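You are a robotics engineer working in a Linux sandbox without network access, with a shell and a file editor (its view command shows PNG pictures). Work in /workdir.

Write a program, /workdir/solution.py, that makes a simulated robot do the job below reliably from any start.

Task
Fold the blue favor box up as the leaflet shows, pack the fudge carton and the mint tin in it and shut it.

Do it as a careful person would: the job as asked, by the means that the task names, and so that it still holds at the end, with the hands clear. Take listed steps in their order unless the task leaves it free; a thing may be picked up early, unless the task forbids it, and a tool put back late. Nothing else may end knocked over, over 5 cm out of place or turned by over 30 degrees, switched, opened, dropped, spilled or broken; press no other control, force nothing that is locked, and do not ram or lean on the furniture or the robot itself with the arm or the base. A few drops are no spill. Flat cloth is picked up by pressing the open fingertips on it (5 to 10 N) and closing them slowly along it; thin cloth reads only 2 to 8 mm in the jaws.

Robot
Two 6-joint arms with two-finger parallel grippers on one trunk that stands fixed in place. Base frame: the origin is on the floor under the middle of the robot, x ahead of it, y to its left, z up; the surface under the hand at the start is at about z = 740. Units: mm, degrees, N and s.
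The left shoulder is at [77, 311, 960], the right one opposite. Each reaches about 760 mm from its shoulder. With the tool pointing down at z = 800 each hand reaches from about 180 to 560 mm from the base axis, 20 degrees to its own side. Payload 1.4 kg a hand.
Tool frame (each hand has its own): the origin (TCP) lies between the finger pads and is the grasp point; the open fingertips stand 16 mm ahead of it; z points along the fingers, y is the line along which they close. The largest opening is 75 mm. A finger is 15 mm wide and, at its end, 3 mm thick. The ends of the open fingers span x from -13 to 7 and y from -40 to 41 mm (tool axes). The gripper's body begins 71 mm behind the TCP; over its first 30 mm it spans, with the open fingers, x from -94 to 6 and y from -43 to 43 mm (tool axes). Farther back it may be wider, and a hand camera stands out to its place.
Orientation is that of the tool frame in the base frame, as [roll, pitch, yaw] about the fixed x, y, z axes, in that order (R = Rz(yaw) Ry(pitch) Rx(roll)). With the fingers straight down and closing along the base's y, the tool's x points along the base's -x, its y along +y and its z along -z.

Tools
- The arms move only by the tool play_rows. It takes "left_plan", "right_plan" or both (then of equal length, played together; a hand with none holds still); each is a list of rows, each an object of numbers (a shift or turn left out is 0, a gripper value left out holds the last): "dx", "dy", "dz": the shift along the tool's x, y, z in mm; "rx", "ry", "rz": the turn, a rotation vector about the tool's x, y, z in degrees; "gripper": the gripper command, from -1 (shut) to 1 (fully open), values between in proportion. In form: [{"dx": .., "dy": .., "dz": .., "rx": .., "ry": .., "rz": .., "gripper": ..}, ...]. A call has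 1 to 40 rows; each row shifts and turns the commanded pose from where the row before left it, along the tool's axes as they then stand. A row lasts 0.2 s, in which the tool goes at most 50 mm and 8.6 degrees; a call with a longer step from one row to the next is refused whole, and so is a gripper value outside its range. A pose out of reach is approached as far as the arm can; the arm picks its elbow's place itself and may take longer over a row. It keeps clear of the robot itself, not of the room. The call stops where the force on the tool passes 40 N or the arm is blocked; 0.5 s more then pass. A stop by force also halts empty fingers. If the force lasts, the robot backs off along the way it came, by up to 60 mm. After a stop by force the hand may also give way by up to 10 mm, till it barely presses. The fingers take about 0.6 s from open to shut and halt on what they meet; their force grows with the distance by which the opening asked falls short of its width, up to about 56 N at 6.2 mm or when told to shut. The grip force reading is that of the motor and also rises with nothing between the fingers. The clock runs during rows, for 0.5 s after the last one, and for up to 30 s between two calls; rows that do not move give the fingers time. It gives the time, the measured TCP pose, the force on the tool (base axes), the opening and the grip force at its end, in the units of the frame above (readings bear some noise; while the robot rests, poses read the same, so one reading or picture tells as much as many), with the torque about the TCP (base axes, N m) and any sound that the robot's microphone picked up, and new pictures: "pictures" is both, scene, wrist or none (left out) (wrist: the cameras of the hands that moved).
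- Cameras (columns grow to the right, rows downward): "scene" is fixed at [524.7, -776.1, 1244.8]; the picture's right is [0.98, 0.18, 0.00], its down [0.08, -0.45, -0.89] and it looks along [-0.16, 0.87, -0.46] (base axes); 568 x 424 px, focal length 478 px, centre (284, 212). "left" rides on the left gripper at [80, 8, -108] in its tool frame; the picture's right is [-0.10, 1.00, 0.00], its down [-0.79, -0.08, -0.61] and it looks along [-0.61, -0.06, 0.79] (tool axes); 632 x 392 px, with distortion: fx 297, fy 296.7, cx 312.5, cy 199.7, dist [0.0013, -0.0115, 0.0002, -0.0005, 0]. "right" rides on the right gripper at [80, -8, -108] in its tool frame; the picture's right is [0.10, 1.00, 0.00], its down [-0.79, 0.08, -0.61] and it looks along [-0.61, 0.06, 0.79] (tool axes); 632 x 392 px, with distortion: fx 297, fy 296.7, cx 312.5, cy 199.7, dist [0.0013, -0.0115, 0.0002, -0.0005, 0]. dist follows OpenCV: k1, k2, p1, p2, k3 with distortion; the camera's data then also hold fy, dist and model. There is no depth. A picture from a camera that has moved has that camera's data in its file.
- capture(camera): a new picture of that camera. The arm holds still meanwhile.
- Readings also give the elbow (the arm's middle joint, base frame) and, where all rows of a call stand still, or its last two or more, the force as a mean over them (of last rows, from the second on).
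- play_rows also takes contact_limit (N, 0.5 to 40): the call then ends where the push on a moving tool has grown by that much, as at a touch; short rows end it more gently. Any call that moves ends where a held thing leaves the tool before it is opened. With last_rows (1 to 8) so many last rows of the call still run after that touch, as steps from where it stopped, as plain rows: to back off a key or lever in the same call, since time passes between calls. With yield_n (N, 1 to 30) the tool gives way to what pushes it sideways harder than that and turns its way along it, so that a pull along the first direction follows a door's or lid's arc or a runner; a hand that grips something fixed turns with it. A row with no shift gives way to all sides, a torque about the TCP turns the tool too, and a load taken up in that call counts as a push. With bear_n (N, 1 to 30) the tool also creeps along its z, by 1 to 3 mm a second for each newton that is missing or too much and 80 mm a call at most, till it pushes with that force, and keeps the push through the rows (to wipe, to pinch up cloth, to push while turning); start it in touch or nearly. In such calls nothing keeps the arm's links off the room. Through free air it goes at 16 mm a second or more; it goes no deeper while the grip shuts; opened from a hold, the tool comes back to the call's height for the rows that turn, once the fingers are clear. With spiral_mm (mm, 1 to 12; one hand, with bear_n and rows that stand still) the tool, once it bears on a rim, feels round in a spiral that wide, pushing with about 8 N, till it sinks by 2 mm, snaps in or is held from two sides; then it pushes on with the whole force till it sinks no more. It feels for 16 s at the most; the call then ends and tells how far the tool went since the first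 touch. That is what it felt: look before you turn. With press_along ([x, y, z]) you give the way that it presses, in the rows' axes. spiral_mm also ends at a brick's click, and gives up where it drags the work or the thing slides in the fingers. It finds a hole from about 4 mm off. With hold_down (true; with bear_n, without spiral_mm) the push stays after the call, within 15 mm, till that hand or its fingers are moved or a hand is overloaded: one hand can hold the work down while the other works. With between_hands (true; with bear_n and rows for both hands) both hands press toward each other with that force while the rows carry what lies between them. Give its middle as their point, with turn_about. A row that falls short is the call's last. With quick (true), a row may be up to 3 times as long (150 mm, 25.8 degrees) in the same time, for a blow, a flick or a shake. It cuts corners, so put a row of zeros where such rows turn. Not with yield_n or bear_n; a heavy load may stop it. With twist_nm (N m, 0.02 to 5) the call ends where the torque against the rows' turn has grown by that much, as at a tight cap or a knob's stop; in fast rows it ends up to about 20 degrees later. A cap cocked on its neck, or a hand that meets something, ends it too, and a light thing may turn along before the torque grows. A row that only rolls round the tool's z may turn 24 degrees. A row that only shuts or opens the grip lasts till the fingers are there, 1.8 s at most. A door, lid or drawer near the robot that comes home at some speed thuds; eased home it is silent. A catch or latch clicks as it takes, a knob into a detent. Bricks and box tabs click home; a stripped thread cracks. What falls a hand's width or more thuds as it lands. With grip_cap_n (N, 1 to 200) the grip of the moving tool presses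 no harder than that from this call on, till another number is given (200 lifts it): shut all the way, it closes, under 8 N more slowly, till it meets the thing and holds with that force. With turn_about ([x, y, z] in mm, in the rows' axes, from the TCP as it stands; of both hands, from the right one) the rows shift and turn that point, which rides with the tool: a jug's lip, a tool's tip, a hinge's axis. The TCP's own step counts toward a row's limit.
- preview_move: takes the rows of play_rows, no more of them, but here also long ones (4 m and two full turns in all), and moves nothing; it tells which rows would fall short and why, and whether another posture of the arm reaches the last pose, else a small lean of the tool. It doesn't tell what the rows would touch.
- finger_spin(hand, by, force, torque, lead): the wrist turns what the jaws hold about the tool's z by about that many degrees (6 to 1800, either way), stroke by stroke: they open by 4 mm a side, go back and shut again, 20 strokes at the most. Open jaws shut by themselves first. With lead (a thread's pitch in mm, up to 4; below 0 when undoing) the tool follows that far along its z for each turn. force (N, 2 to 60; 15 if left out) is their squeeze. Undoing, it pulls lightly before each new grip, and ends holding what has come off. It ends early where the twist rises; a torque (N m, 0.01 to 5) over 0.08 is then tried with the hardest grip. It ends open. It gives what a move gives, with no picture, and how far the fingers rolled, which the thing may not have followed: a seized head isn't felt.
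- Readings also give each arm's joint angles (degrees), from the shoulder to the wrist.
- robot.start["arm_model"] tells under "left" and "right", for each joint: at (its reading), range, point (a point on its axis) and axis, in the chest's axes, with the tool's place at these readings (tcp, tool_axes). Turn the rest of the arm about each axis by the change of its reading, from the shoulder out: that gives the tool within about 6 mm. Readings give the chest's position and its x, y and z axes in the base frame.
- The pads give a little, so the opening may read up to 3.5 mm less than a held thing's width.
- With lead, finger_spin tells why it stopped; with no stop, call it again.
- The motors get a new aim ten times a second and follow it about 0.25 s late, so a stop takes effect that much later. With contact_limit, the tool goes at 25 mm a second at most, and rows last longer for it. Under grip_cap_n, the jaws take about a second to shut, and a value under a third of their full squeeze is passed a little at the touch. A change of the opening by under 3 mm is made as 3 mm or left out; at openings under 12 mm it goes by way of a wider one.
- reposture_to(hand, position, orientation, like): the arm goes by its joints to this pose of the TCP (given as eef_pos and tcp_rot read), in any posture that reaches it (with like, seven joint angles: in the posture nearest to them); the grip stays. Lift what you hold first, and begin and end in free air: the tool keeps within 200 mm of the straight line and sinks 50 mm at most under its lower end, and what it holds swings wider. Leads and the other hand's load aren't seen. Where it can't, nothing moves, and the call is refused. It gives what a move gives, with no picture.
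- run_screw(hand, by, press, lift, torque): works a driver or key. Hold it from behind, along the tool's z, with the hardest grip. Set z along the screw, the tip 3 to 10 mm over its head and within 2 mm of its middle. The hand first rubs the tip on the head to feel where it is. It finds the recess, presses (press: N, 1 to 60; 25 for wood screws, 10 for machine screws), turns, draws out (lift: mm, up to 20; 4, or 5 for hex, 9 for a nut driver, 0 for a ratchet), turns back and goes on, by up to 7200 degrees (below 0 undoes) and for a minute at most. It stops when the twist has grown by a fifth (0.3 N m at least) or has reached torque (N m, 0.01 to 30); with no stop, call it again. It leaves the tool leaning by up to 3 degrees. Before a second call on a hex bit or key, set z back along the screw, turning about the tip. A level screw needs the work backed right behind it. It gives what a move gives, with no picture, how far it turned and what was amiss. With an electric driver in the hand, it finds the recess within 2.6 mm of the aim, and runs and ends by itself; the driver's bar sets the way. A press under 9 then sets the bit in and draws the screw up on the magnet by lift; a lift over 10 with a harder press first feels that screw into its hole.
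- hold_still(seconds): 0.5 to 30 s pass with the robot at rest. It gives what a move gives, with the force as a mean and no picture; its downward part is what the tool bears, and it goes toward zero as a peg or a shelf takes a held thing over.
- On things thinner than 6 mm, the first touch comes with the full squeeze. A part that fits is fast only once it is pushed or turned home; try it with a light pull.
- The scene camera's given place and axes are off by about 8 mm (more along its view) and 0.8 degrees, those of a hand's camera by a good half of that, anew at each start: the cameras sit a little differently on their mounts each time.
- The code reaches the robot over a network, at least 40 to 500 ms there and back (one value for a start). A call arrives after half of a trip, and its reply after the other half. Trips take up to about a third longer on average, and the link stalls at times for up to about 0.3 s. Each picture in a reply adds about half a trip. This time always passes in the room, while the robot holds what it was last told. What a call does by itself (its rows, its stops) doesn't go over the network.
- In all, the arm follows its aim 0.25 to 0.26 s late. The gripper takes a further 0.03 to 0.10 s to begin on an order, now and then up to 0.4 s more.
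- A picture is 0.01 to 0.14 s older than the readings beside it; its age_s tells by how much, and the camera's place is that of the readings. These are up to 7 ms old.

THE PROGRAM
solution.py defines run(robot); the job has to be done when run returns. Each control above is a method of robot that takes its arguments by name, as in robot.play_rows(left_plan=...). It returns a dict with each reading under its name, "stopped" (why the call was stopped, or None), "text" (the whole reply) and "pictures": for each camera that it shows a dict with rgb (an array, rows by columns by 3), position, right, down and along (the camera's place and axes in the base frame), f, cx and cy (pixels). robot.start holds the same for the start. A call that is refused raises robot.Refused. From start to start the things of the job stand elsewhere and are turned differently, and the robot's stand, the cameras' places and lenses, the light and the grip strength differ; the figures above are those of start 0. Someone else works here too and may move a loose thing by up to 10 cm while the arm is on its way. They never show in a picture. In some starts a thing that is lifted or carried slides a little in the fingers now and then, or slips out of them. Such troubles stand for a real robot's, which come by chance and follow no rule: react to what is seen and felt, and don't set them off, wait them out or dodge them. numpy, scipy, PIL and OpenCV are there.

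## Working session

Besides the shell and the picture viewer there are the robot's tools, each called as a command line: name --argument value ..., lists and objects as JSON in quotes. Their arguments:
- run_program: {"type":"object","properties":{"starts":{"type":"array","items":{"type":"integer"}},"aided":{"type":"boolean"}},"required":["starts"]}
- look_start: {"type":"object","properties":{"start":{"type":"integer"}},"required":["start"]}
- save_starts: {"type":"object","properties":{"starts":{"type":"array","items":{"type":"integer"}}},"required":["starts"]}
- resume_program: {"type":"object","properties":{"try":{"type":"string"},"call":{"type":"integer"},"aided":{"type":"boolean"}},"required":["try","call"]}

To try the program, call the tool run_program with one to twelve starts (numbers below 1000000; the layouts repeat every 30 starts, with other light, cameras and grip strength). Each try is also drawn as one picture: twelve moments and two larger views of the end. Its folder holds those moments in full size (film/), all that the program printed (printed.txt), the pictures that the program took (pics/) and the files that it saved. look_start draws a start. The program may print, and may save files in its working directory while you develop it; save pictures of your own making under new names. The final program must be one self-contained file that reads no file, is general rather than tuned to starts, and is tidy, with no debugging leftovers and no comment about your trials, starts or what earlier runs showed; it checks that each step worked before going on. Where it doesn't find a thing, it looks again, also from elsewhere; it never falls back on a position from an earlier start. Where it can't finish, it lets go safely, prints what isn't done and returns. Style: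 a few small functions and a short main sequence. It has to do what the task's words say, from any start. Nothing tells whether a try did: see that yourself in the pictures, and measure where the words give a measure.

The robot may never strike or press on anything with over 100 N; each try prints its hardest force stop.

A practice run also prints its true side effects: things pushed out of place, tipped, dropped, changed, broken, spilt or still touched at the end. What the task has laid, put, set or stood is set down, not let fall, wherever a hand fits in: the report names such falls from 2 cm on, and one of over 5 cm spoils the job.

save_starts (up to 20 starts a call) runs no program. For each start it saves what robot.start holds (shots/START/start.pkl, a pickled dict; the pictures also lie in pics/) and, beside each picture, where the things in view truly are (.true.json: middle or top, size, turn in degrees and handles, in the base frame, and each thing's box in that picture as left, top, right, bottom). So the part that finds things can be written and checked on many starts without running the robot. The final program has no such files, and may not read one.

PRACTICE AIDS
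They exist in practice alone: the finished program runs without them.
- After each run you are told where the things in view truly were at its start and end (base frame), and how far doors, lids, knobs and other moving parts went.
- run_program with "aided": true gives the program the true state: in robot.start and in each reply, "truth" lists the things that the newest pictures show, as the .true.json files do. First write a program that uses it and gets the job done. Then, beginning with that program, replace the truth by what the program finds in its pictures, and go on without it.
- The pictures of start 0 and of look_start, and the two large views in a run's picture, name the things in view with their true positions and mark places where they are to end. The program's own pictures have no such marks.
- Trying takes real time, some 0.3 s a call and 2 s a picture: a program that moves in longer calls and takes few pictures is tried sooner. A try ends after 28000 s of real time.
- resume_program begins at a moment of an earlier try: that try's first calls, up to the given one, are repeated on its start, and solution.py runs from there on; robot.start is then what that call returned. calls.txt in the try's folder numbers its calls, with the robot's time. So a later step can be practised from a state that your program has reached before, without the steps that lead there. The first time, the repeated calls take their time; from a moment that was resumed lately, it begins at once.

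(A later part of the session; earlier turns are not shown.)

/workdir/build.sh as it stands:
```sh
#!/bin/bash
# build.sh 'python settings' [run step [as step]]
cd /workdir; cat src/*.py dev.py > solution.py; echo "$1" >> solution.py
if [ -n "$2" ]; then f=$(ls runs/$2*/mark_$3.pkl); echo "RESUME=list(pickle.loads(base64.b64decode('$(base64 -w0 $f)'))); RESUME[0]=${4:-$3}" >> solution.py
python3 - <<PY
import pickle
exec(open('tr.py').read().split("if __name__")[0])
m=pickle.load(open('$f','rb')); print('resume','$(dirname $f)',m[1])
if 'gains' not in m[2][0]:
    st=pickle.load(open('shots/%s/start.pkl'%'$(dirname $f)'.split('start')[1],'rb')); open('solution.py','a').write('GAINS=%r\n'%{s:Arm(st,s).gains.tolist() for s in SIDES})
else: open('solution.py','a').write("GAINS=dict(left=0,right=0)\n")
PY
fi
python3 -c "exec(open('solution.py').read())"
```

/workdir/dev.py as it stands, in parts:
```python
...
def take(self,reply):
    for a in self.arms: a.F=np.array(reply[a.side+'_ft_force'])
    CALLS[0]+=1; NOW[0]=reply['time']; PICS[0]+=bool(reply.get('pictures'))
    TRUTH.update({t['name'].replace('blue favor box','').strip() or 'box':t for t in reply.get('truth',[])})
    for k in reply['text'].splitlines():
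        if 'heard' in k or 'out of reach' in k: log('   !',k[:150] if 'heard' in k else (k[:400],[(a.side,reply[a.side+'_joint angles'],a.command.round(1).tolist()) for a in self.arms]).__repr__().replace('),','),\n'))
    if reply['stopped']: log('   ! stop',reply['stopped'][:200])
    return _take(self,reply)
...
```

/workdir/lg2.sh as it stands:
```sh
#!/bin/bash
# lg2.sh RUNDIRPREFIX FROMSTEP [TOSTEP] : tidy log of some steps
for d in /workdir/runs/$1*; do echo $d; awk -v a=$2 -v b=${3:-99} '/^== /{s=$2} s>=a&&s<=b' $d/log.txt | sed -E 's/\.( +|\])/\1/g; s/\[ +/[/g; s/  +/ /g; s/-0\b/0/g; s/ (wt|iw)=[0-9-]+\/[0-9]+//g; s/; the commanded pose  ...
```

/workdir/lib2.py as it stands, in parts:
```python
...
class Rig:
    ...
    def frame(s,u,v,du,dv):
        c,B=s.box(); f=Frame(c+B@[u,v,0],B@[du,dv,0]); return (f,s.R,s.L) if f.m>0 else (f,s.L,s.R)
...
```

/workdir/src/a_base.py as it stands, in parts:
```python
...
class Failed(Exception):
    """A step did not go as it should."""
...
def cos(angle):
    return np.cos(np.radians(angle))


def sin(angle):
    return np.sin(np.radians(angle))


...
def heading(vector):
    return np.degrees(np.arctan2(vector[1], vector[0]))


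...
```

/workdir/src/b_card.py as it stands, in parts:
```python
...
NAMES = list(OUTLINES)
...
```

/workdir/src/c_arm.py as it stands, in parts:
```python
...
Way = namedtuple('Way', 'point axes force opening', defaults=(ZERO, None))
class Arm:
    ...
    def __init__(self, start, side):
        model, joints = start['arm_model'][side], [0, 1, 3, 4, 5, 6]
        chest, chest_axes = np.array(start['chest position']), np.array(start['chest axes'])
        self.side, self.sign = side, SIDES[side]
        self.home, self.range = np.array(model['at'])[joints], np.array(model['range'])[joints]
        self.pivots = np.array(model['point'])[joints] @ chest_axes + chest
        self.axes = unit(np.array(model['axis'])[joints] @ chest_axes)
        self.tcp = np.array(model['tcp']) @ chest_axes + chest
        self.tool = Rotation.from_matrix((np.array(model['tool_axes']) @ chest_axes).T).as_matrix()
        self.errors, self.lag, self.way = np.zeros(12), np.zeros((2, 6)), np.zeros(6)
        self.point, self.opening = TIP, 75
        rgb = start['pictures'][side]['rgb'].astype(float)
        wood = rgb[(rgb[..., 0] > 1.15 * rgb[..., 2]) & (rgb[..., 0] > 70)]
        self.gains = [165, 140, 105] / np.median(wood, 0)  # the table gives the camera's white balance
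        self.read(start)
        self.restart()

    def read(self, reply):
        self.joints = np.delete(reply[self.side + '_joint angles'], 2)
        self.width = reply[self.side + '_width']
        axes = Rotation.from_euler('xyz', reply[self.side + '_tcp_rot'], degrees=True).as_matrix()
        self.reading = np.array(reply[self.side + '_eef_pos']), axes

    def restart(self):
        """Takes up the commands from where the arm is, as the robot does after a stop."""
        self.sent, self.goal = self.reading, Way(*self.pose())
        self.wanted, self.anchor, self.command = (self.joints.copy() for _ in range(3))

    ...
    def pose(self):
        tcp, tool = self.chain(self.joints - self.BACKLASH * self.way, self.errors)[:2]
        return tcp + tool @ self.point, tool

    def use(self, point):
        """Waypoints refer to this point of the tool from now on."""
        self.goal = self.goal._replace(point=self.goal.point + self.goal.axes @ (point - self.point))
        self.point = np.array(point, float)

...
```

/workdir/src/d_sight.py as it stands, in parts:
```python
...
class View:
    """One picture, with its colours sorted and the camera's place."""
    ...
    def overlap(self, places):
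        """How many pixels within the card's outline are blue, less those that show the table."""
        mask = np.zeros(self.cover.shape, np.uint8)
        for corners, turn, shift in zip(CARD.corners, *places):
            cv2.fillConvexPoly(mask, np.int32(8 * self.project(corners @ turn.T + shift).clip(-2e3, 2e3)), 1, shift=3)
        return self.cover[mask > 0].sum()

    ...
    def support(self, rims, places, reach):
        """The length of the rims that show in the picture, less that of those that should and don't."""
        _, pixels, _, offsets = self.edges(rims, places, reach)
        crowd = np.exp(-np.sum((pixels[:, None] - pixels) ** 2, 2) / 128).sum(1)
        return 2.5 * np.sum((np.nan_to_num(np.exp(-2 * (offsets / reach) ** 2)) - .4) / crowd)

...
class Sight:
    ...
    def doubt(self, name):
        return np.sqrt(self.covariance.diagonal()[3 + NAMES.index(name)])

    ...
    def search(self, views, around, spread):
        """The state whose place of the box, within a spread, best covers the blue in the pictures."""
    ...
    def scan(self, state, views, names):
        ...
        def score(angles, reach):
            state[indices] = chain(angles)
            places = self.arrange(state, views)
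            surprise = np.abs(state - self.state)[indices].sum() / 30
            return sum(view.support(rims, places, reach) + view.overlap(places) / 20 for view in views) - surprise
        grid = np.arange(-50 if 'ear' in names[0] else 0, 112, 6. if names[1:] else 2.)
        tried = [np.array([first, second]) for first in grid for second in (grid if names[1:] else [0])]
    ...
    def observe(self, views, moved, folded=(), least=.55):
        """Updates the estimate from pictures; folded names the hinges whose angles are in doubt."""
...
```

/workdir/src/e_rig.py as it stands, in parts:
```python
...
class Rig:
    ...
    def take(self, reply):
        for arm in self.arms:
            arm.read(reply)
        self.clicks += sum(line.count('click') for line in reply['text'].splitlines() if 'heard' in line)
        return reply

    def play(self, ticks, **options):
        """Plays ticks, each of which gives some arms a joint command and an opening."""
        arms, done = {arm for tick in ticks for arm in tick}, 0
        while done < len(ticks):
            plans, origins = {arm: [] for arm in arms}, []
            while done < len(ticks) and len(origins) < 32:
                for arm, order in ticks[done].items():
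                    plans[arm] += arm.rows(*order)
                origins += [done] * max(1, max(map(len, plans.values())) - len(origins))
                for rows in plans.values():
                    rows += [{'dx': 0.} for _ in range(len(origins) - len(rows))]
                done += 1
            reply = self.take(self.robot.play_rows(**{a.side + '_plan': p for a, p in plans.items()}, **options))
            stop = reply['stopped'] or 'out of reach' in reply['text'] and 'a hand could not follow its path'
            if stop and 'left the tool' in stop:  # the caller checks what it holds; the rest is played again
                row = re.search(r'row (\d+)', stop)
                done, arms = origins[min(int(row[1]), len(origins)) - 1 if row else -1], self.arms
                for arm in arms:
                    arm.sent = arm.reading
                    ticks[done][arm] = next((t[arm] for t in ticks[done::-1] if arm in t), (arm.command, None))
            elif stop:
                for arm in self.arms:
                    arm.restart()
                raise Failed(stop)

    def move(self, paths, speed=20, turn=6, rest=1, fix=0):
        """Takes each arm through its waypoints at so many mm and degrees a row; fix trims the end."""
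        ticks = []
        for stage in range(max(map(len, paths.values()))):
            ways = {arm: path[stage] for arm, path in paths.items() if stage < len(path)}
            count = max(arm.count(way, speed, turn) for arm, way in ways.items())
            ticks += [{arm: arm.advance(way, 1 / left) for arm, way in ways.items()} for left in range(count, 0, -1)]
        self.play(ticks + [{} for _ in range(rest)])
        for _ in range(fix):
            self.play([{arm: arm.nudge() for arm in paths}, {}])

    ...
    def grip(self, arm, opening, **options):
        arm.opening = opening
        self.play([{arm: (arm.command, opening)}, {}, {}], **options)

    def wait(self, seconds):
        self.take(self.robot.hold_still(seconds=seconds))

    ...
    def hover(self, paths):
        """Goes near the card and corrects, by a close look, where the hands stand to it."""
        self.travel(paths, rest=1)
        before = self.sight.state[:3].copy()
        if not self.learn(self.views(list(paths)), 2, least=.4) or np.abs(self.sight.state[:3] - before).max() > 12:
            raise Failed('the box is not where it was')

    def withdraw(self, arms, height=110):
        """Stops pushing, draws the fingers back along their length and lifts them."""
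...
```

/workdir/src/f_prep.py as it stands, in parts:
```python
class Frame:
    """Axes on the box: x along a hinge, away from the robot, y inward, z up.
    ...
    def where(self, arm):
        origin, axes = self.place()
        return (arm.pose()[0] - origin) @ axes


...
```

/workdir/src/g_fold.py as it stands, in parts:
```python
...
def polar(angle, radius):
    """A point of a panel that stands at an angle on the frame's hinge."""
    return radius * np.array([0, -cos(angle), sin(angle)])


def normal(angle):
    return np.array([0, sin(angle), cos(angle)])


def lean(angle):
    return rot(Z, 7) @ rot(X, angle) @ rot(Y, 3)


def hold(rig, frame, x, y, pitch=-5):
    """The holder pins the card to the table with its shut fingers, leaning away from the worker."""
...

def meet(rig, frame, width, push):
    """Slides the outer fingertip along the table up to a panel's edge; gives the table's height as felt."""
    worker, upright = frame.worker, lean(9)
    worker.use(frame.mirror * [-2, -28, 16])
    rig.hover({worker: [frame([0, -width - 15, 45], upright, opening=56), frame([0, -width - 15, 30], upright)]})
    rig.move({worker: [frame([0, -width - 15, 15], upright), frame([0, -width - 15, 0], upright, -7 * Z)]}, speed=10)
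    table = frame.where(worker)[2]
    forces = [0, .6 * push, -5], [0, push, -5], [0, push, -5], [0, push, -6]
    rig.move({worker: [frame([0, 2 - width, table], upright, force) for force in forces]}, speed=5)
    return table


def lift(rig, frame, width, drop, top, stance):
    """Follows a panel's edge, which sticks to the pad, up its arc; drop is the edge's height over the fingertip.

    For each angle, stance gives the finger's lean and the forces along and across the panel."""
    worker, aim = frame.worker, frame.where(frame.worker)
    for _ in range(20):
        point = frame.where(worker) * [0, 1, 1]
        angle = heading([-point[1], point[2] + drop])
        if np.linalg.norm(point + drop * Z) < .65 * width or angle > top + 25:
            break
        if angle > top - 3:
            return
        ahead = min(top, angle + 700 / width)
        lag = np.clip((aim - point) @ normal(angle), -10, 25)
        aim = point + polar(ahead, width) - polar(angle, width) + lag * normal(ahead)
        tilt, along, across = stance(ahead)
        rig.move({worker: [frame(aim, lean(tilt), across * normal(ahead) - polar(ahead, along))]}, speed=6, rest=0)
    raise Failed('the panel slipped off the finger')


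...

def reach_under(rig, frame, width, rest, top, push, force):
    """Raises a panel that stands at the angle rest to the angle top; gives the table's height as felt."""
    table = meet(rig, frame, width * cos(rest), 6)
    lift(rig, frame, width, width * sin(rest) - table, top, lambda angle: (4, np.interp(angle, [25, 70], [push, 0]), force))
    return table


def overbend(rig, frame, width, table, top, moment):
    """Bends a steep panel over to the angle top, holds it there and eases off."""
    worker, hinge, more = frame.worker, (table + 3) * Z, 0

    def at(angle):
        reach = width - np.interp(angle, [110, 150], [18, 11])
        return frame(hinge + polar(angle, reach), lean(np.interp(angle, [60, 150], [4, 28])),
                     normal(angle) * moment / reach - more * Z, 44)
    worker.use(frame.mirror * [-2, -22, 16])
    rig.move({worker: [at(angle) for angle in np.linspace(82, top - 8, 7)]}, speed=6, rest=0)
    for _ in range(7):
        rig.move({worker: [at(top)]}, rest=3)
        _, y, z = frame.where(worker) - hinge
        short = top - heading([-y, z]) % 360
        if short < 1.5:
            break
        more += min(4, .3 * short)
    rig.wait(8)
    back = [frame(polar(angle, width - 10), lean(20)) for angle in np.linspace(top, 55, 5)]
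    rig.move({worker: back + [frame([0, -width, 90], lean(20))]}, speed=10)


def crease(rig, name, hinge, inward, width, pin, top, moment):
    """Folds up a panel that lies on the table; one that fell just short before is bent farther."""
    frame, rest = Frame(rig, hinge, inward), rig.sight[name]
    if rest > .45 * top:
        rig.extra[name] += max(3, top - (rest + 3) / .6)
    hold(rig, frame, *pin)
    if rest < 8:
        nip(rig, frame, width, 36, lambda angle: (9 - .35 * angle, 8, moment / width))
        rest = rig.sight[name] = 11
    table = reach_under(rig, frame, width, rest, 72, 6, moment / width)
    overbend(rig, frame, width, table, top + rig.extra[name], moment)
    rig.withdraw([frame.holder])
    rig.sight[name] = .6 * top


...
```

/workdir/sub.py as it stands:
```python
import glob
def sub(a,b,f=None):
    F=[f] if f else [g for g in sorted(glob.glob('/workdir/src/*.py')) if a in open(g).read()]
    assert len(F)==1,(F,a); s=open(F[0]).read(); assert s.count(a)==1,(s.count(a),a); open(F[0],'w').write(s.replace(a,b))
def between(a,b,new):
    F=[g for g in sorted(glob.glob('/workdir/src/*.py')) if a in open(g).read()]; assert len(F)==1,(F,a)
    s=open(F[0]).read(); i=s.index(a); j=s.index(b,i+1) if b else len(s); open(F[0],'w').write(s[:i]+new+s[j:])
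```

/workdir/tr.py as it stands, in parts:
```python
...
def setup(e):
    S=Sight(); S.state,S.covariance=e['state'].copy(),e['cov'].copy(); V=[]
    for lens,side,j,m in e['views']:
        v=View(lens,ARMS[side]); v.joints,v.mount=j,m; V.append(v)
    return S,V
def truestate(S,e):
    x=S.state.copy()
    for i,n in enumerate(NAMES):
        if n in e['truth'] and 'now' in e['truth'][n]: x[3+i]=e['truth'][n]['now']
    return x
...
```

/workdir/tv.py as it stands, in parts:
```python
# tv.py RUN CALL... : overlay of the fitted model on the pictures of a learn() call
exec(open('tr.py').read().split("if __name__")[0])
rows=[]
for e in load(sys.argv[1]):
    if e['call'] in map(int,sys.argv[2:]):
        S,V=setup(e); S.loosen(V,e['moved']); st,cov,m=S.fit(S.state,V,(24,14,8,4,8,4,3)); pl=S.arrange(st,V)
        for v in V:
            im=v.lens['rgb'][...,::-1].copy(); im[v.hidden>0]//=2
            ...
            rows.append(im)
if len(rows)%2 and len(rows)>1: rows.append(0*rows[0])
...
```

```bash
cd /workdir; python3 - <<'E'
from sub import *
sub("""        self.read(start)
        self.restart()
""","""        self.read(start)
        self.restart()
        self.sent = self.reading
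""")
sub('''        """Takes up the commands from where the arm is, as the robot does after a stop."""
        self.sent, self.goal = self.reading, Way(*self.pose())
''','''        """Takes up the waypoints from where the arm is."""
        self.goal = Way(*self.pose())
''')
between("            reply = self.take(self.robot.play_rows(**{a.side","    def move(self, paths",'''            reply = self.take(self.robot.play_rows(**{a.side + '_plan': p for a, p in plans.items()}, **options))
            stop = reply['stopped'] or ''
            halted = [arm for arm in self.arms if stop or f'{arm.side} hand out of reach' in reply['text']]
            for arm in halted:
                arm.sent = arm.reading  # the robot goes on from the measured pose
            if 'left the tool' in stop:  # the caller checks what it holds; the rest is played again
                row = re.search(r'row (\\d+)', stop)
                done, arms = origins[min(int(row[1]), len(origins)) - 1 if row else -1], self.arms
                for arm in arms:
                    ticks[done][arm] = next((t[arm] for t in ticks[done::-1] if arm in t), (arm.command, None))
            elif halted:
                raise Failed(stop or 'a hand could not follow its path')

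''')
sub("""        for arm in self.arms:
            arm.restart()
            self.grip(arm, min(arm.width + 12, 75), grip_cap_n=200)
        for arm in self.arms:
            with suppress(Failed):
                self.withdraw([arm])
""","""        for arm in self.arms:
            arm.restart()
            with suppress(Failed):
                self.grip(arm, min(arm.width + 12, 75), grip_cap_n=200)
        for arm in self.arms:
            with suppress(Failed):
                self.withdraw([arm])
""")
E
cat tm.py; python3 tv.py 095_start6 "[454]"
```

```text
exec(open('tr.py').read().split("if __name__")[0])
rows=[]
run,call,names,cands=sys.argv[1],int(sys.argv[2]),sys.argv[3].split(','),eval(sys.argv[4])
for e in load(run):
    if e['call']==call:
        S,V=setup(e); S.state=truestate(S,e); S.observe(V,e['moved'])
        for ang in cands:
          x=S.state.copy(); x[[3+NAMES.index(n) for n in names]]=ang
          pl=S.arrange(x,V); row=[]
          r=CARD.rims[np.isin(CARD.rims[:,0],CARD.carried(names[0]))]
          for v in V:
            c=np.clip(v.project(CARD.put(r,S.arrange(S.state,V)).mean(0)),[150,100],[482,292]).astype(int)-[150,100]
            im=cv2.resize(v.lens['rgb'][c[1]:c[1]+200,c[0]:c[0]+300,::-1],None,fx=2,fy=2)
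            _,p,o,off=v.edges(r,pl,3); print(ang,v.arm.side,len(off),v.support(r,pl,3).round(1),v.overlap(pl)/20)
            for q,f in zip(p,off): cv2.circle(im,tuple(((q+.5-c)*2).astype(int)),2,(255,0,255) if np.isnan(f) else (0,255,0) if abs(f)<1.5 else (0,255,255),-1)
            row.append(im)
          rows.append(np.hstack(row))
cv2.imwrite('v/a.png',np.vstack(rows))Traceback (most recent call last):
  File "/workdir/tv.py", line 5, in <module>
    if e['call'] in map(int,sys.argv[2:]):
       ^^^^^^^^^^^^^^^^^^^^^^^^^^^^^^^^^^
ValueError: invalid literal for int() with base 10: '[454]'
```

View /workdir/v/a.png

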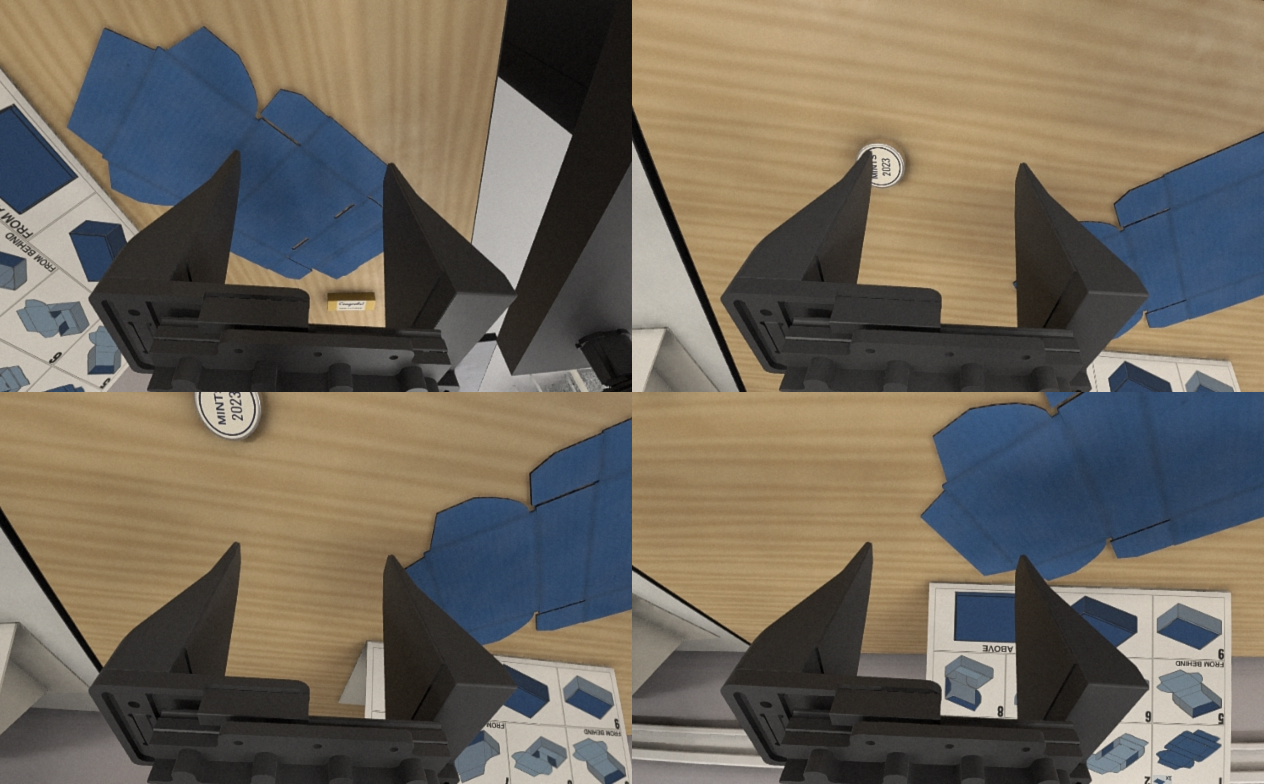

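```bash
cd /workdir; python3 tm.py 095_start6 454 "right lid wing" "[44,64]"; ./build.sh "VERB=2; KEEP=1; STOP=12; TRIES=2; WATCH=('meet','lift','overbend','hold')" 095_start6 12
```

```text
44 left 9 5.1 775.35
44 right 21 4.6 2217.5
64 left 32 -2.3 785.5
64 right 24 4.6 2222.15
resume runs/095_start6 423
```

View /workdir/v/a.png

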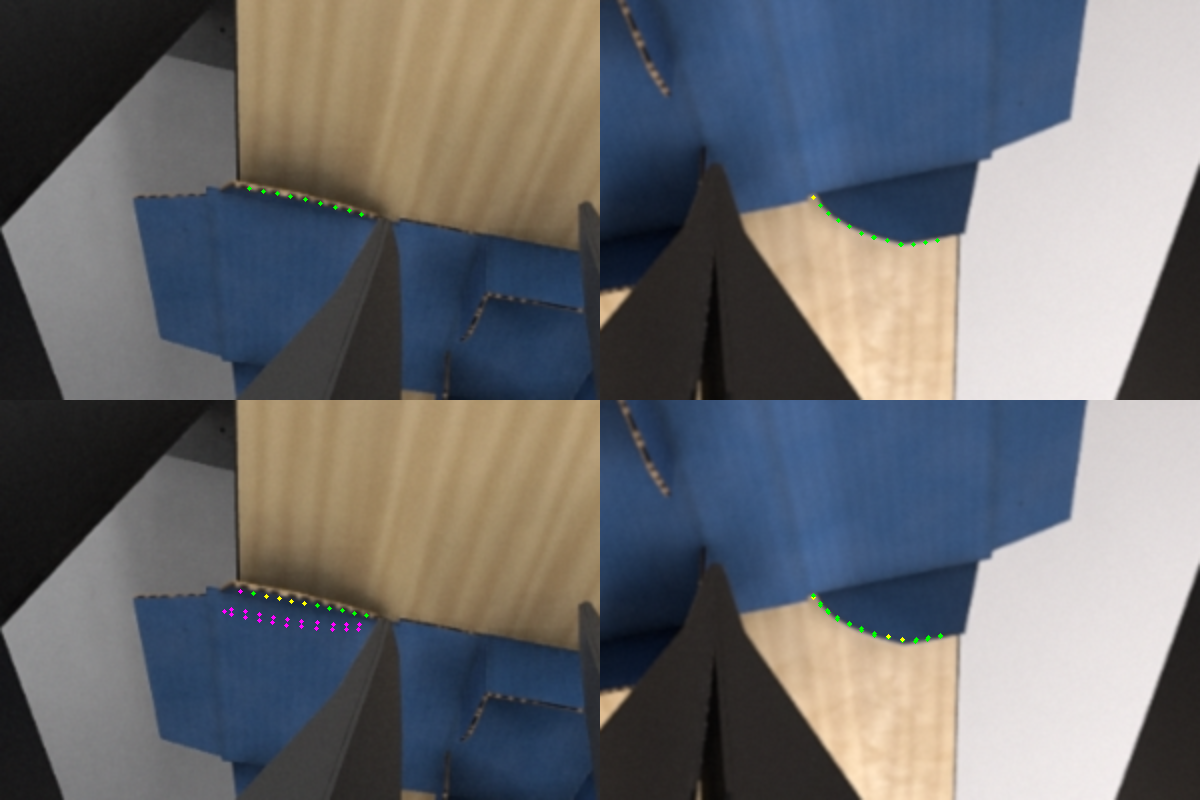

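resume_program --try "runs/095_start6" --call 423 --aided true

```text
start 6: the program ran to its end; ended at 1131 s after 32 calls; force stops 0; side effects: none; picture: runs/097_start6/film.png
truly, at the start (base frame, mm): blue favor box middle [452.0, -58.0, 741.0], turned -90.0 degrees; fudge carton middle [496.0, 172.0, 749.0], turned -12.0 degrees; blue favor box inside top [454.0, -58.0, 743.0], turned -90.0 degrees; mint tin middle [470.0, -261.0, 749.0], turned 165.0 degrees; blue favor box right front ear middle [365.0, -170.0, 741.0], turned to -0.0 degrees (shut 90.0, open 0.0); blue favor box right side middle [452.0, -170.0, 741.0], turned to -0.0 degrees (shut 90.0, open 0.0)
truly, at the end (base frame, mm): blue favor box middle [474.0, 7.0, 742.0], turned 91.0 degrees; fudge carton middle [368.0, 416.0, 749.0], turned 1.0 degrees; blue favor box inside top [472.0, 7.0, 743.0], turned 91.0 degrees; mint tin middle [328.0, -410.0, 749.0], turned 160.0 degrees; blue favor box left back ear middle [416.0, -52.0, 766.0], turned to 87.8 degrees (shut 90.0, open 0.0); blue favor box left lid wing middle [304.0, -78.0, 760.0], turned to 93.2 degrees (shut 90.0, open 0.0); blue favor box left side middle [476.0, -79.0, 767.0], turned to 91.3 degrees (shut 90.0, open 0.0); blue favor box back wall middle [387.0, 5.0, 742.0], turned to -0.0 degrees (shut 90.0, open 0.0); blue favor box right back ear middle [413.0, 63.0, 767.0], turned to 87.1 degrees (shut 90.0, open 0.0); blue favor box lid middle [305.0, 3.0, 741.0], turned to 0.0 degrees (shut 90.0, open 0.0); blue favor box wall top middle [533.0, 8.0, 793.0], turned to 85.2 degrees (shut 90.0, open 0.0); blue favor box inner wall middle [529.0, 8.0, 768.0], turned to 94.0 degrees (shut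 90.0, open 0.0); blue favor box right side middle [472.0, 93.0, 767.0], turned to 90.9 degrees (shut 90.0, open 0.0); blue favor box right lid wing middle [300.0, 84.0, 760.0], turned to 94.5 degrees (shut 90.0, open 0.0); blue favor box front wall middle [536.0, 8.0, 767.0], turned to 89.5 degrees (shut 90.0, open 0.0); blue favor box lid flap middle [227.0, 2.0, 742.0], turned to 0.2 degrees (shut 90.0, open 0.0)
truly, parts that move: blue favor box right front ear turns from 90 (shut) to 0 (open) degrees: -0 at the start, -62.4 to 151.2 on the way, 89.6 at the end; blue favor box right side turns from 90 (shut) to 0 (open) degrees: -0 at the start, -0 to 156.8 on the way, 90.9 at the end; blue favor box left front ear turns from 90 (shut) to 0 (open) degrees: -0 at the start, -34.5 to 150.1 on the way, 89.6 at the end; blue favor box front wall turns from 90 (shut) to 0 (open) degrees: -0 at the start, -0.1 to 90.6 on the way, 89.5 at the end; blue favor box wall top turns from 90 (shut) to 0 (open) degrees: -0 at the start, -0 to 98.2 on the way, 85.2 at the end; blue favor box left side turns from 90 (shut) to 0 (open) degrees: -0 at the start, -0 to 148.3 on the way, 91.3 at the end; blue favor box inner wall turns from 90 (shut) to 0 (open) degrees: -0 at the start, -1.6 to 109.2 on the way, 94 at the end; blue favor box right back ear turns from 90 (shut) to 0 (open) degrees: 0 at the start, -65.3 to 147.2 on the way, 87.1 at the end
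```

```bash
cd /workdir; ./lg2.sh 097 12
```

```text
/workdir/runs/097_start6
== 12 fold the right lid wing call 423 t 0
 #425 step lr ok 0.86 [480 0 1] err [6 -7 0] rlw=2/0 1s
 426 hold:3 r[5 93 63] d[-3 1 -2] w0 F[1 0 2] l[-4 -110 118] d[-4 0 -2] w75 F[5 0 0] fw=90 wt=85 iw=94 ls=91 lfe=90 lbe=88 llw=93 rs=91 rfe=90 rbe=87 
 #427 hold rl ok 0.83 [480 0 1] err [6 -7 0] 1s
 428 hold:5 r[5 94 20] d[-3 2 0] w0 F[1 1 2] 
 429 hold:6 r[4 95 0] d[-4 3 -4] w0 F[1 1 15] 
 430 meet:4 l[-6 -57 32] d[-6 3 2] w56 F[1 0 2] 
 #431 meet l ok 0.77 [480 0 1] err [6 -7 0] 0s
 432 meet:5 l[-6 -59 -2] d[-6 1 -2] w56 F[0 0 10] 
 433 meet:8 l[-6 -42 -1] d[-6 1 0] w57 F[-3 -11 7] 
 434 lift:16 l[-6 -40 6] d[-6 -1 -5] w57 F[-4 -12 -1] rlw=10 
 435 lift:16 l[-6 -36 20] d[-6 -1 -2] w57 F[-5 -13 2] rlw=30 
 436 lift:16 l[-7 -35 22] d[-7 -3 -3] w57 F[-4 -13 2] rlw=33 
 439 meet:4 l[-5 -60 31] d[-5 -1 1] w56 F[-1 -1 3] rlw=14 
 #440 meet l ok 0.78 [480 0 1] err [6 -7 0] 0s
 441 meet:5 l[-5 -59 -1] d[-5 0 -1] w56 F[1 0 10] 
 442 meet:8 l[-6 -41 -1] d[-6 0 0] w57 F[-3 -9 7] 
 443 lift:16 l[-6 -38 9] d[-6 -1 -1] w57 F[-2 -10 2] rlw=29 
 444 lift:16 l[-6 -36 13] d[-6 -6 -7] w57 F[0 -6 -3] rlw=36 
 445 lift:16 l[-7 -28 23] d[-7 -7 -6] w56 F[0 -5 -2] rlw=52 
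 446 lift:16 l[-6 -15 31] d[-6 -5 -2] w56 F[-4 -7 0] rlw=75 
 447 overbend:9 l[-7 5 17] d[-7 -23 -3] w45 F[0 -4 5] rlw=110 
 448 overbend:11 l[-7 11 13] d[-7 -19 -3] w45 F[1 -3 6] rlw=136 
 449 overbend:11 l[-8 14 9] d[-8 -16 -6] w44 F[1 -3 7] rlw=151 
 450 overbend:11 l[-8 14 8] d[-8 -16 -7] w44 F[0 -3 6] rlw=154 
 452 overbend:19 l[-1 -48 86] d[-1 -3 -4] w44 F[-1 0 -3] rlw=94 
 #455 step lr ok 0.85 [480 1 1] err [6 -6 0] rlw=94/94 1s
END call 455 t 1130.5 pics 5
```

```bash
cd /workdir; nproc; cat > t18.py <<'E'
import sys
src=open('tr.py').read().split("if __name__")[0]
exec(src)
import multiprocessing as mp, functools
load=functools.lru_cache(1)(load)
W=[20]; _ov=View.overlap
View.overlap=lambda s,p:_ov(s,p)*20/W[0]
def job(run):
  out=[]
  for e in load(run):
    if not e['folded'] or len(e['folded'])>1 and 'all' not in sys.argv: continue
    names=e['folded']
    if not all(n in e['truth'] for n in names) or e['call']>640: continue
    r=[]
    for w in eval(sys.argv[2]):
        W[0]=w; S,V=setup(e); t=truestate(S,e); ok=S.observe(V,e['moved'],names)
        T=np.array([t[3+NAMES.index(n)] for n in names]); G=np.array([S[n] for n in names])
        if names[0]=='front wall': T,G=[np.array([q[0],q[1]+q[2]]) for q in (T,G)]
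        r.append(np.abs(T-G).max() if ok else 99)
    out.append((run,e['call'],names[0],T,np.array(r)))
  return out
R=sum(mp.Pool(2).map(job,sys.argv[1].split(','),1),[])
E=np.array([r[-1] for r in R]); print(len(R),'median',np.median(E,0),'mean',E.mean(0),'>6',(E>6).sum(0))
for r in R:
    if r[-1].max()>6: print(*r)
E
time python3 t18.py 095_start6,095_start5,095_start7,092_start1,092_start2,092_start3 "[20,50,100]"
```

```text
2
151 median [1.  0.9 0.9] mean [2.1 2.  1.4] >6 [7 7 2]
095_start6 454 right lid wing [44.1] [20.1 18.5  1.2]
095_start6 470 right lid wing [42.6] [20.1 17.8  1.1]
095_start6 486 right lid wing [44.9] [19.4 19.5  1.3]
095_start6 502 right lid wing [45.4] [19.  17.8  1.7]
095_start6 521 right lid wing [47.2] [16.9 15.5  0.8]
095_start6 537 right lid wing [47.2] [18.2 16.5  1.7]
092_start3 193 right front ear [-34.2] [17.8 17.8 17.8]
092_start3 309 right back ear [-35.4] [1.  1.1 8.6]
real	8m13.503s
user	14m59.033s
sys	0m1.998s
```

```bash
cd /workdir; python3 - <<'E'
from sub import *
sub("""            return sum(view.support(rims, places, reach) + view.overlap(places) / 20 for view in views) - surprise
""","""            weight = .05 if names[1:] else .01
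            return sum(view.support(rims, places, reach) + weight * view.overlap(places) for view in views) - surprise
""")
sub("""    frame, rest = Frame(rig, hinge, inward), rig.sight[name]
    if rest > .45 * top:
        rig.extra[name] += max(3, top - (rest + 3) / .6)
    hold(rig, frame, *pin)
""","""    frame = Frame(rig, hinge, inward)
    hold(rig, frame, *pin)
    rest = rig.sight[name]
    if rest > .45 * top:
        rig.extra[name] += max(3, top - (rest + 3) / .6)
""")
E
cat >> dev.py <<'E'
SKIP=0
_over=overbend
def overbend(rig,frame,width,*a):
    global SKIP
    if not SKIP: return _over(rig,frame,width,*a)
    SKIP-=1; rig.wait(3); rig.move({rig_w:[frame([0,-50,25],lean(10)),frame([0,-width,90],lean(20))] for rig_w in [frame.worker]})
E
./build.sh "VERB=2; KEEP=1; STOP=12; TRIES=3; SKIP=1; WATCH=('meet','lift','overbend')" 095_start6 12
```

```text
resume runs/095_start6 423
```

resume_program --try "runs/095_start6" --call 423 --aided true

```text
start 6: the program ran to its end; ended at 1218 s after 66 calls; force stops 0; side effects: none; picture: runs/098_start6/film.png
truly, at the start (base frame, mm): blue favor box middle [452.0, -58.0, 741.0], turned -90.0 degrees; fudge carton middle [496.0, 172.0, 749.0], turned -12.0 degrees; blue favor box inside top [454.0, -58.0, 743.0], turned -90.0 degrees; mint tin middle [470.0, -261.0, 749.0], turned 165.0 degrees; blue favor box right front ear middle [365.0, -170.0, 741.0], turned to -0.0 degrees (shut 90.0, open 0.0); blue favor box right side middle [452.0, -170.0, 741.0], turned to -0.0 degrees (shut 90.0, open 0.0)
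truly, at the end (base frame, mm): blue favor box middle [474.0, 7.0, 742.0], turned 91.0 degrees; fudge carton middle [368.0, 416.0, 749.0], turned 1.0 degrees; mint tin middle [328.0, -410.0, 749.0], turned 160.0 degrees; blue favor box left lid wing middle [303.0, -78.0, 760.0], turned to 93.1 degrees (shut 90.0, open 0.0); blue favor box right lid wing middle [300.0, 98.0, 755.0], turned to 46.9 degrees (shut 90.0, open 0.0); blue favor box lid middle [305.0, 3.0, 741.0], turned to 0.0 degrees (shut 90.0, open 0.0); blue favor box left back ear middle [416.0, -52.0, 766.0], turned to 87.8 degrees (shut 90.0, open 0.0); blue favor box back wall middle [387.0, 5.0, 742.0], turned to -0.0 degrees (shut 90.0, open 0.0); blue favor box lid flap middle [227.0, 2.0, 742.0], turned to 0.2 degrees (shut 90.0, open 0.0); blue favor box right back ear middle [413.0, 63.0, 767.0], turned to 87.1 degrees (shut 90.0, open 0.0); blue favor box left side middle [476.0, -79.0, 767.0], turned to 91.2 degrees (shut 90.0, open 0.0); blue favor box right side middle [472.0, 93.0, 767.0], turned to 90.9 degrees (shut 90.0, open 0.0); blue favor box wall top middle [532.0, 8.0, 793.0], turned to 85.2 degrees (shut 90.0, open 0.0); blue favor box inner wall middle [529.0, 8.0, 768.0], turned to 94.0 degrees (shut 90.0, open 0.0); blue favor box front wall middle [536.0, 8.0, 767.0], turned to 89.5 degrees (shut 90.0, open 0.0)
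truly, parts that move: blue favor box right front ear turns from 90 (shut) to 0 (open) degrees: -0 at the start, -0 to -0 on the way, -0 at the end; blue favor box right side turns from 90 (shut) to 0 (open) degrees: -0 at the start, -0 to 90.9 on the way, 90.9 at the end; blue favor box right back ear turns from 90 (shut) to 0 (open) degrees: 87.2 at the start, 87.1 to 87.2 on the way, 87.1 at the end; blue favor box back wall turns from 90 (shut) to 0 (open) degrees: -0.1 at the start, -0.1 to -0 on the way, -0 at the end; blue favor box right lid wing turns from 90 (shut) to 0 (open) degrees: 0.5 at the start, 0.4 to 84.6 on the way, 46.9 at the end; blue favor box left back ear turns from 90 (shut) to 0 (open) degrees: 87.9 at the start, 87.8 to 87.9 on the way, 87.8 at the end; blue favor box lid turns from 90 (shut) to 0 (open) degrees: 0 at the start, 0 to 0 on the way, 0 at the end; blue favor box wall top turns from 90 (shut) to 0 (open) degrees: 85.2 at the start, 85.2 to 85.2 on the way, 85.2 at the end
The job is not finished: could not fold the right lid wing.
```

```bash
cd /workdir; ./lg2.sh 098 12
```

```text
/workdir/runs/098_start6
== 12 fold the right lid wing call 423 t 0
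 #425 step lr ok 0.84 [480 -1 1] err [6 -8 0] rlw=1/0 1s
 #427 hold rl ok 0.84 [479 0 1] err [5 -7 0] 1s
 430 meet:4 l[-5 -57 32] d[-5 2 2] w56 F[0 0 3] fw=90 wt=85 iw=94 ls=91 lfe=90 lbe=88 llw=93 rs=91 rfe=90 rbe=87 
 #431 meet l ok 0.77 [480 1 1] err [6 -6 0] 0s
 432 meet:5 l[-7 -59 -2] d[-7 0 -2] w56 F[0 -1 9] 
 433 meet:8 l[-7 -41 -1] d[-7 1 1] w57 F[-4 -10 7] 
 434 lift:16 l[-8 -40 8] d[-8 -1 -3] w57 F[-5 -12 -1] rlw=13 
 435 lift:16 l[-8 -36 19] d[-8 -2 -3] w57 F[-5 -13 2] rlw=29 
 436 lift:16 l[-8 -34 22] d[-8 -3 -3] w57 F[-4 -13 3] rlw=34 
 439 meet:4 l[-5 -60 32] d[-5 -1 2] w56 F[-1 -1 3] rlw=15 
 #440 meet l ok 0.76 [480 0 1] err [6 -7 0] 0s
 441 meet:5 l[-5 -60 -2] d[-5 -2 -2] w56 F[2 -1 10] 
 442 meet:8 l[-6 -41 -2] d[-6 1 0] w57 F[-3 -8 7] 
 443 lift:16 l[-6 -37 9] d[-6 -1 -1] w57 F[-3 -11 2] rlw=30 
 444 lift:16 l[-6 -35 13] d[-6 -6 -7] w57 F[1 -6 -3] rlw=37 
 445 lift:16 l[-6 -27 22] d[-6 -6 -5] w56 F[0 -6 -4] rlw=54 
 446 lift:16 l[-6 -14 31] d[-6 -5 -2] w56 F[-3 -7 0] rlw=74 
 448 overbend:3 l[-1 -48 86] d[-1 -3 -4] w56 F[-1 1 -3] rlw=41 
 #451 step lr ok 0.85 [479 2 1] err [5 -5 0] rlw=42/41 1s
 #453 hold rl ok 0.83 [480 1 1] err [6 -6 0] 1s
 456 meet:4 l[-6 -45 33] d[-6 3 3] w56 F[1 0 3] 
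 #457 meet l ok 0.76 [480 1 1] err [6 -6 0] 0s
 458 meet:5 l[-7 -48 -2] d[-7 0 -2] w56 F[2 0 10] 
 459 meet:8 l[-7 -28 -1] d[-7 4 0] w56 F[-3 -7 6] rlw=43 
 460 lift:16 l[-3 -12 5] d[-3 6 -1] w56 F[-4 -6 0] rlw=72 
 461 overbend:9 l[-5 -2 11] d[-5 -30 -9] w45 F[0 -6 4] rlw=77 
 462 overbend:11 l[-6 -1 6] d[-6 -31 -10] w45 F[1 -5 3] rlw=73 
 463 overbend:11 l[-7 0 0] d[-7 -31 -16] w45 F[0 -4 2] rlw=70 
 465 overbend:19 l[-1 -48 86] d[-1 -4 -4] w44 F[-2 1 -4] rlw=44 
 #468 step lr ok 0.84 [480 1 1] err [6 -6 0] rlw=45/44 1s
 #470 hold rl ok 0.82 [480 1 1] err [6 -6 0] 1s
 473 meet:4 l[-6 -44 33] d[-6 3 3] w56 F[0 0 3] 
 #474 meet l ok 0.74 [480 1 1] err [6 -6 0] 0s
 475 meet:5 l[-7 -46 -1] d[-7 0 -1] w56 F[1 0 10] 
 476 meet:8 l[-5 -17 -1] d[-5 12 0] w56 F[-3 -7 5] rlw=57 
 477 lift:16 l[-4 -7 1] d[-4 3 -1] w56 F[-4 -5 -1] rlw=80 
 478 overbend:9 l[-5 -1 13] d[-5 -29 -7] w44 F[1 -5 5] rlw=85 
 479 overbend:11 l[-7 -1 5] d[-7 -31 -11] w44 F[1 -6 4] rlw=72 
 480 overbend:11 l[-7 -1 0] d[-7 -31 -16] w44 F[1 -5 4] rlw=71 
 482 overbend:19 l[-2 -48 86] d[-2 -4 -4] w44 F[0 1 -4] rlw=47 
 TROUBLE #483 could not fold the right lid wing ['fold:1238', 'attempt:1332']
END call 489 t 1217.9 pics 10
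```

```bash
cd /workdir; python3 - <<'E'
exec(open('tr.py').read().split("if __name__")[0])
for run in ('095_start6','095_start5','095_start7','092_start1','092_start2','092_start3'):
    R=load(run); out=[]
    for e,nx in zip(R,R[1:]):
        for n in ('left side','right side','left lid wing','right lid wing','lid flap'):
            i=3+NAMES.index(n)
            if e['state'][i]==11: out.append(f"{e['call']} {n[:1]}{n[-4:]} true {e['truth'][n]['now']:.0f}")
    print(run,out)
R=load('095_start6')
for e in R:
    if e['call'] in(431,440): S,V=setup(e); S.observe(V,2); print(S['right lid wing'],S.doubt('right lid wing'))
E
sed -n '431,456p' runs/095_start6/calls.txt | awk '{printf "%s:%s ", $1,$2}'; echo;  sed -n '431,456p' runs/097_start6/calls.txt | awk '{printf "%s:%s ", $1,$2}'
```

```text
095_start6 ['123 lside true 14', '158 rside true 12', '440 rwing true 15']
095_start5 ['135 lside true 11', '171 rside true 13', '410 lwing true 14', '440 rwing true 18', '495 lflap true 21']
095_start7 ['75 lside true 14', '109 rside true 12', '348 lwing true 16', '379 rwing true 16', '434 lflap true 14']
092_start1 ['104 lside true 14', '140 rside true 17', '362 lwing true 15', '393 rwing true 15', '447 lflap true 19']
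092_start2 ['103 lside true 13', '140 rside true 14', '362 lwing true 14', '394 rwing true 14', '450 lflap true 14']
092_start3 ['84 lside true 12', '121 rside true 15']
1.8320515425780266 0.8593613013757238
15.429303354457929 2.2245322616995575
431:1075.1 432:1077.9 433:1080.5 434:1081.9 435:1083.4 436:1084.4 437:1087.2 438:1089.4 439:1090.8 440:1091.9 441:1094.7 442:1097.1 443:1098.5 444:1100.0 445:1101.4 446:1102.8 447:1105.4 448:1107.0 449:1108.9 450:1117.7 451:1122.3 452:1125.9 453:1129.2 454:1130.2 455:1135.5 456:1136.5 
431:1073.7 432:1076.4 433:1079.1 434:1080.5 435:1081.9 436:1083.0 437:1085.8 438:1088.0 439:1089.4 440:1090.4 441:1093.2 442:1095.6 443:1097.1 444:1098.5 445:1100.0 446:1101.4 447:1104.0 448:1105.6 449:1107.4 450:1109.1 451:1117.9 452:1122.5 453:1126.2 454:1129.5 455:1130.5 
```

```bash
cd /workdir; python3 - <<'E'
from sub import *
between("def meet(rig","def lift(rig",'''def meet(rig, frame, width, push, height=0):
    """Slides the outer fingertip, so high over the table, up to a panel's edge; gives the table's height as felt."""
    worker, upright = frame.worker, lean(9)
    worker.use(frame.mirror * [-2, -28, 16])
    rig.hover({worker: [frame([0, -width - 15, z], upright, opening=56) for z in (45 + height, 30 + height)]})
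    rig.move({worker: [frame([0, -width - 15, 15], upright), frame([0, -width - 15, 0], upright, -7 * Z)]}, speed=10)
    table, down = frame.where(worker)[2], 0 if height else 5
    rig.move({worker: [frame([0, -width - 15, table + height], upright, -down * Z)] + [
        frame([0, 2 - width, table + height], upright, [0, push * share, -down]) for share in (.6, 1, 1, 1)]}, speed=5)
    return table


''')
between("def reach_under(rig","def crease(rig",'''def reach_under(rig, frame, width, rest, top, push, force):
    """Raises a panel that stands at the angle rest to the angle top; gives the table's height as felt."""
    drop = min(width * sin(rest), 14)
    table = meet(rig, frame, width * cos(rest), np.interp(rest, [25, 70], [6, 1]), width * sin(rest) - drop)
    lift(rig, frame, width, drop - table, top, lambda angle: (4, np.interp(angle, [25, 70], [push, 0]), force))
    return table


def overbend(rig, frame, width, table, top, moment):
    """Bends a steep panel over to the angle top, holds it there and eases off."""
    worker, hinge, angle, more, down = frame.worker, (table + 3) * Z, 65, 0, 0
    worker.use(frame.mirror * [-2, -22, 16])
    for _ in range(13):
        aim = min(top, angle + 30)
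        reach, tilt = width - np.interp(aim, [110, 150], [18, 11]), np.interp(aim, [60, 150], [4, 28])
        force = normal(aim) * (moment / reach + more) - down * Z
        rig.move({worker: [frame(hinge + polar(aim, reach), lean(tilt), force, 44)]}, speed=5, rest=3 * int(aim == top))
        _, y, z = frame.where(worker) - hinge
        angle = heading([-y, z]) % 360
        if angle > top - 1.5:
            break
        if aim > 135:
            down += min(4, .25 * (aim - angle))
        else:
            more += max(0, .06 * (aim - angle - 8))
    rig.wait(8)
    back = [frame(polar(angle, width - 10), lean(20)) for angle in np.linspace(top, 55, 5)]
    rig.move({worker: back + [frame([0, -width, 90], lean(20))]}, speed=10)


''')
sub("rest = rig.sight[name] = 11","rest = rig.sight[name] = 13")
E
./build.sh "VERB=2; KEEP=1; STOP=12; TRIES=3; SKIP=1; WATCH=('meet','lift','_over','overbend')" 095_start6 12
```

```text
resume runs/095_start6 423
```

resume_program --try "runs/095_start6" --call 423 --aided true

```text
start 6: the program ran to its end; ended at 1167 s after 47 calls; force stops 0; side effects: none; picture: runs/099_start6/film.png
truly, at the start (base frame, mm): blue favor box middle [452.0, -58.0, 741.0], turned -90.0 degrees; fudge carton middle [496.0, 172.0, 749.0], turned -12.0 degrees; blue favor box inside top [454.0, -58.0, 743.0], turned -90.0 degrees; mint tin middle [470.0, -261.0, 749.0], turned 165.0 degrees; blue favor box right front ear middle [365.0, -170.0, 741.0], turned to -0.0 degrees (shut 90.0, open 0.0); blue favor box right side middle [452.0, -170.0, 741.0], turned to -0.0 degrees (shut 90.0, open 0.0)
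truly, at the end (base frame, mm): blue favor box middle [474.0, 7.0, 742.0], turned 91.0 degrees; fudge carton middle [368.0, 416.0, 749.0], turned 1.0 degrees; blue favor box inside top [472.0, 7.0, 743.0], turned 91.0 degrees; mint tin middle [328.0, -410.0, 749.0], turned 160.0 degrees; blue favor box left back ear middle [416.0, -52.0, 766.0], turned to 87.8 degrees (shut 90.0, open 0.0); blue favor box left lid wing middle [304.0, -78.0, 760.0], turned to 93.2 degrees (shut 90.0, open 0.0); blue favor box left side middle [476.0, -79.0, 767.0], turned to 91.3 degrees (shut 90.0, open 0.0); blue favor box back wall middle [387.0, 5.0, 742.0], turned to -0.0 degrees (shut 90.0, open 0.0); blue favor box right back ear middle [413.0, 63.0, 767.0], turned to 87.1 degrees (shut 90.0, open 0.0); blue favor box lid middle [305.0, 3.0, 741.0], turned to 0.0 degrees (shut 90.0, open 0.0); blue favor box wall top middle [533.0, 8.0, 793.0], turned to 85.2 degrees (shut 90.0, open 0.0); blue favor box inner wall middle [529.0, 8.0, 768.0], turned to 94.0 degrees (shut 90.0, open 0.0); blue favor box right lid wing middle [300.0, 83.0, 760.0], turned to 95.7 degrees (shut 90.0, open 0.0); blue favor box right side middle [472.0, 93.0, 767.0], turned to 90.9 degrees (shut 90.0, open 0.0); blue favor box front wall middle [536.0, 8.0, 767.0], turned to 89.5 degrees (shut 90.0, open 0.0); blue favor box lid flap middle [227.0, 2.0, 742.0], turned to 0.2 degrees (shut 90.0, open 0.0)
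truly, parts that move: blue favor box right front ear turns from 90 (shut) to 0 (open) degrees: -0 at the start, -0 to -0 on the way, -0 at the end; blue favor box right side turns from 90 (shut) to 0 (open) degrees: -0 at the start, -0 to 90.9 on the way, 90.9 at the end; blue favor box right back ear turns from 90 (shut) to 0 (open) degrees: 87.2 at the start, 87.1 to 87.2 on the way, 87.1 at the end; blue favor box back wall turns from 90 (shut) to 0 (open) degrees: -0.1 at the start, -0.1 to -0 on the way, -0 at the end; blue favor box right lid wing turns from 90 (shut) to 0 (open) degrees: 0.5 at the start, 0.4 to 160.6 on the way, 95.7 at the end; blue favor box left back ear turns from 90 (shut) to 0 (open) degrees: 87.9 at the start, 87.8 to 87.9 on the way, 87.8 at the end; blue favor box lid turns from 90 (shut) to 0 (open) degrees: 0 at the start, 0 to 0 on the way, 0 at the end; blue favor box wall top turns from 90 (shut) to 0 (open) degrees: 85.2 at the start, 85.2 to 85.2 on the way, 85.2 at the end
```

```bash
cd /workdir; ./lg2.sh 099 12
```

```text
/workdir/runs/099_start6
== 12 fold the right lid wing call 423 t 0
 #425 step lr ok 0.84 [480 -1 1] err [6 -8 0] rlw=1/0 1s
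 #427 hold rl ok 0.84 [479 0 1] err [5 -7 0] 1s
 430 meet:4 l[-5 -57 32] d[-5 3 2] w56 F[2 1 2] fw=90 wt=85 iw=94 ls=91 lfe=90 lbe=88 llw=93 rs=91 rfe=90 rbe=87 
 #431 meet l ok 0.74 [480 0 1] err [6 -7 0] 0s
 432 meet:5 l[-6 -59 -2] d[-6 1 -2] w56 F[1 0 9] 
 433 meet:7 l[-6 -41 -1] d[-6 1 0] w57 F[-4 -11 5] 
 434 lift:16 l[-6 -40 8] d[-6 0 -3] w57 F[-3 -12 0] rlw=12 
 435 lift:16 l[-6 -36 18] d[-6 -2 -3] w57 F[-4 -13 2] rlw=28 
 436 lift:16 l[-7 -34 23] d[-7 -3 -4] w57 F[-6 -14 3] rlw=35 
 439 meet:4 l[-4 -59 32] d[-4 0 2] w56 F[-1 -1 3] rlw=16 
 #440 meet l ok 0.80 [480 0 1] err [6 -7 0] 0s
 441 meet:5 l[-5 -60 -1] d[-5 -2 -1] w56 F[2 -1 10] 
 442 meet:7 l[-6 -40 -1] d[-6 1 0] w57 F[-4 -10 7] 
 443 lift:16 l[-7 -37 9] d[-7 -1 -1] w57 F[-4 -10 2] rlw=31 
 444 lift:16 l[-6 -33 15] d[-6 -5 -5] w57 F[0 -5 -3] rlw=40 
 445 lift:16 l[-6 -26 22] d[-6 -7 -5] w56 F[-1 -6 -2] rlw=54 
 446 lift:16 l[-7 -15 29] d[-7 -8 -3] w56 F[-4 -6 -1] rlw=72 
 448 overbend:3 l[0 -48 86] d[0 -4 -4] w56 F[-1 2 -2] rlw=41 
 #451 step lr ok 0.83 [479 2 1] err [5 -5 0] rlw=42/41 1s
 #453 hold rl ok 0.85 [480 1 1] err [6 -6 0] 1s
 456 meet:4 l[-7 -46 48] d[-7 1 2] w56 F[0 -1 3] 
 #457 meet l ok 0.78 [480 1 1] err [6 -6 0] 0s
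 458 meet:5 l[-6 -47 -1] d[-6 1 -1] w56 F[1 0 10] 
 459 meet:7 l[0 -24 18] d[0 6 3] w56 F[-3 -7 3] rlw=52 BOX[0 0 -1 0]
 460 lift:16 l[0 -11 25] d[0 3 2] w56 F[-3 -6 1] rlw=75 BOX[0 0 1 0]
 461 overbend:8 l[-1 -4 27] d[-1 -7 -1] w44 F[4 0 0] rlw=82 
 462 overbend:8 l[0 1 25] d[0 -9 -2] w45 F[3 0 0] rlw=91 
 463 overbend:8 l[-1 8 24] d[-1 -7 -2] w44 F[3 0 0] rlw=109 
 464 overbend:8 l[-1 15 21] d[-1 -9 -2] w44 F[1 -2 4] rlw=127 
 465 overbend:8 l[0 22 10] d[0 -9 -6] w44 F[0 -1 6] rlw=159 
 467 overbend:19 l[-2 -49 85] d[-2 -4 -5] w44 F[0 1 -3] rlw=96 
 #470 step lr ok 0.85 [480 1 1] err [6 -6 0] rlw=96/96 1s
END call 470 t 1166.4 pics 8
```

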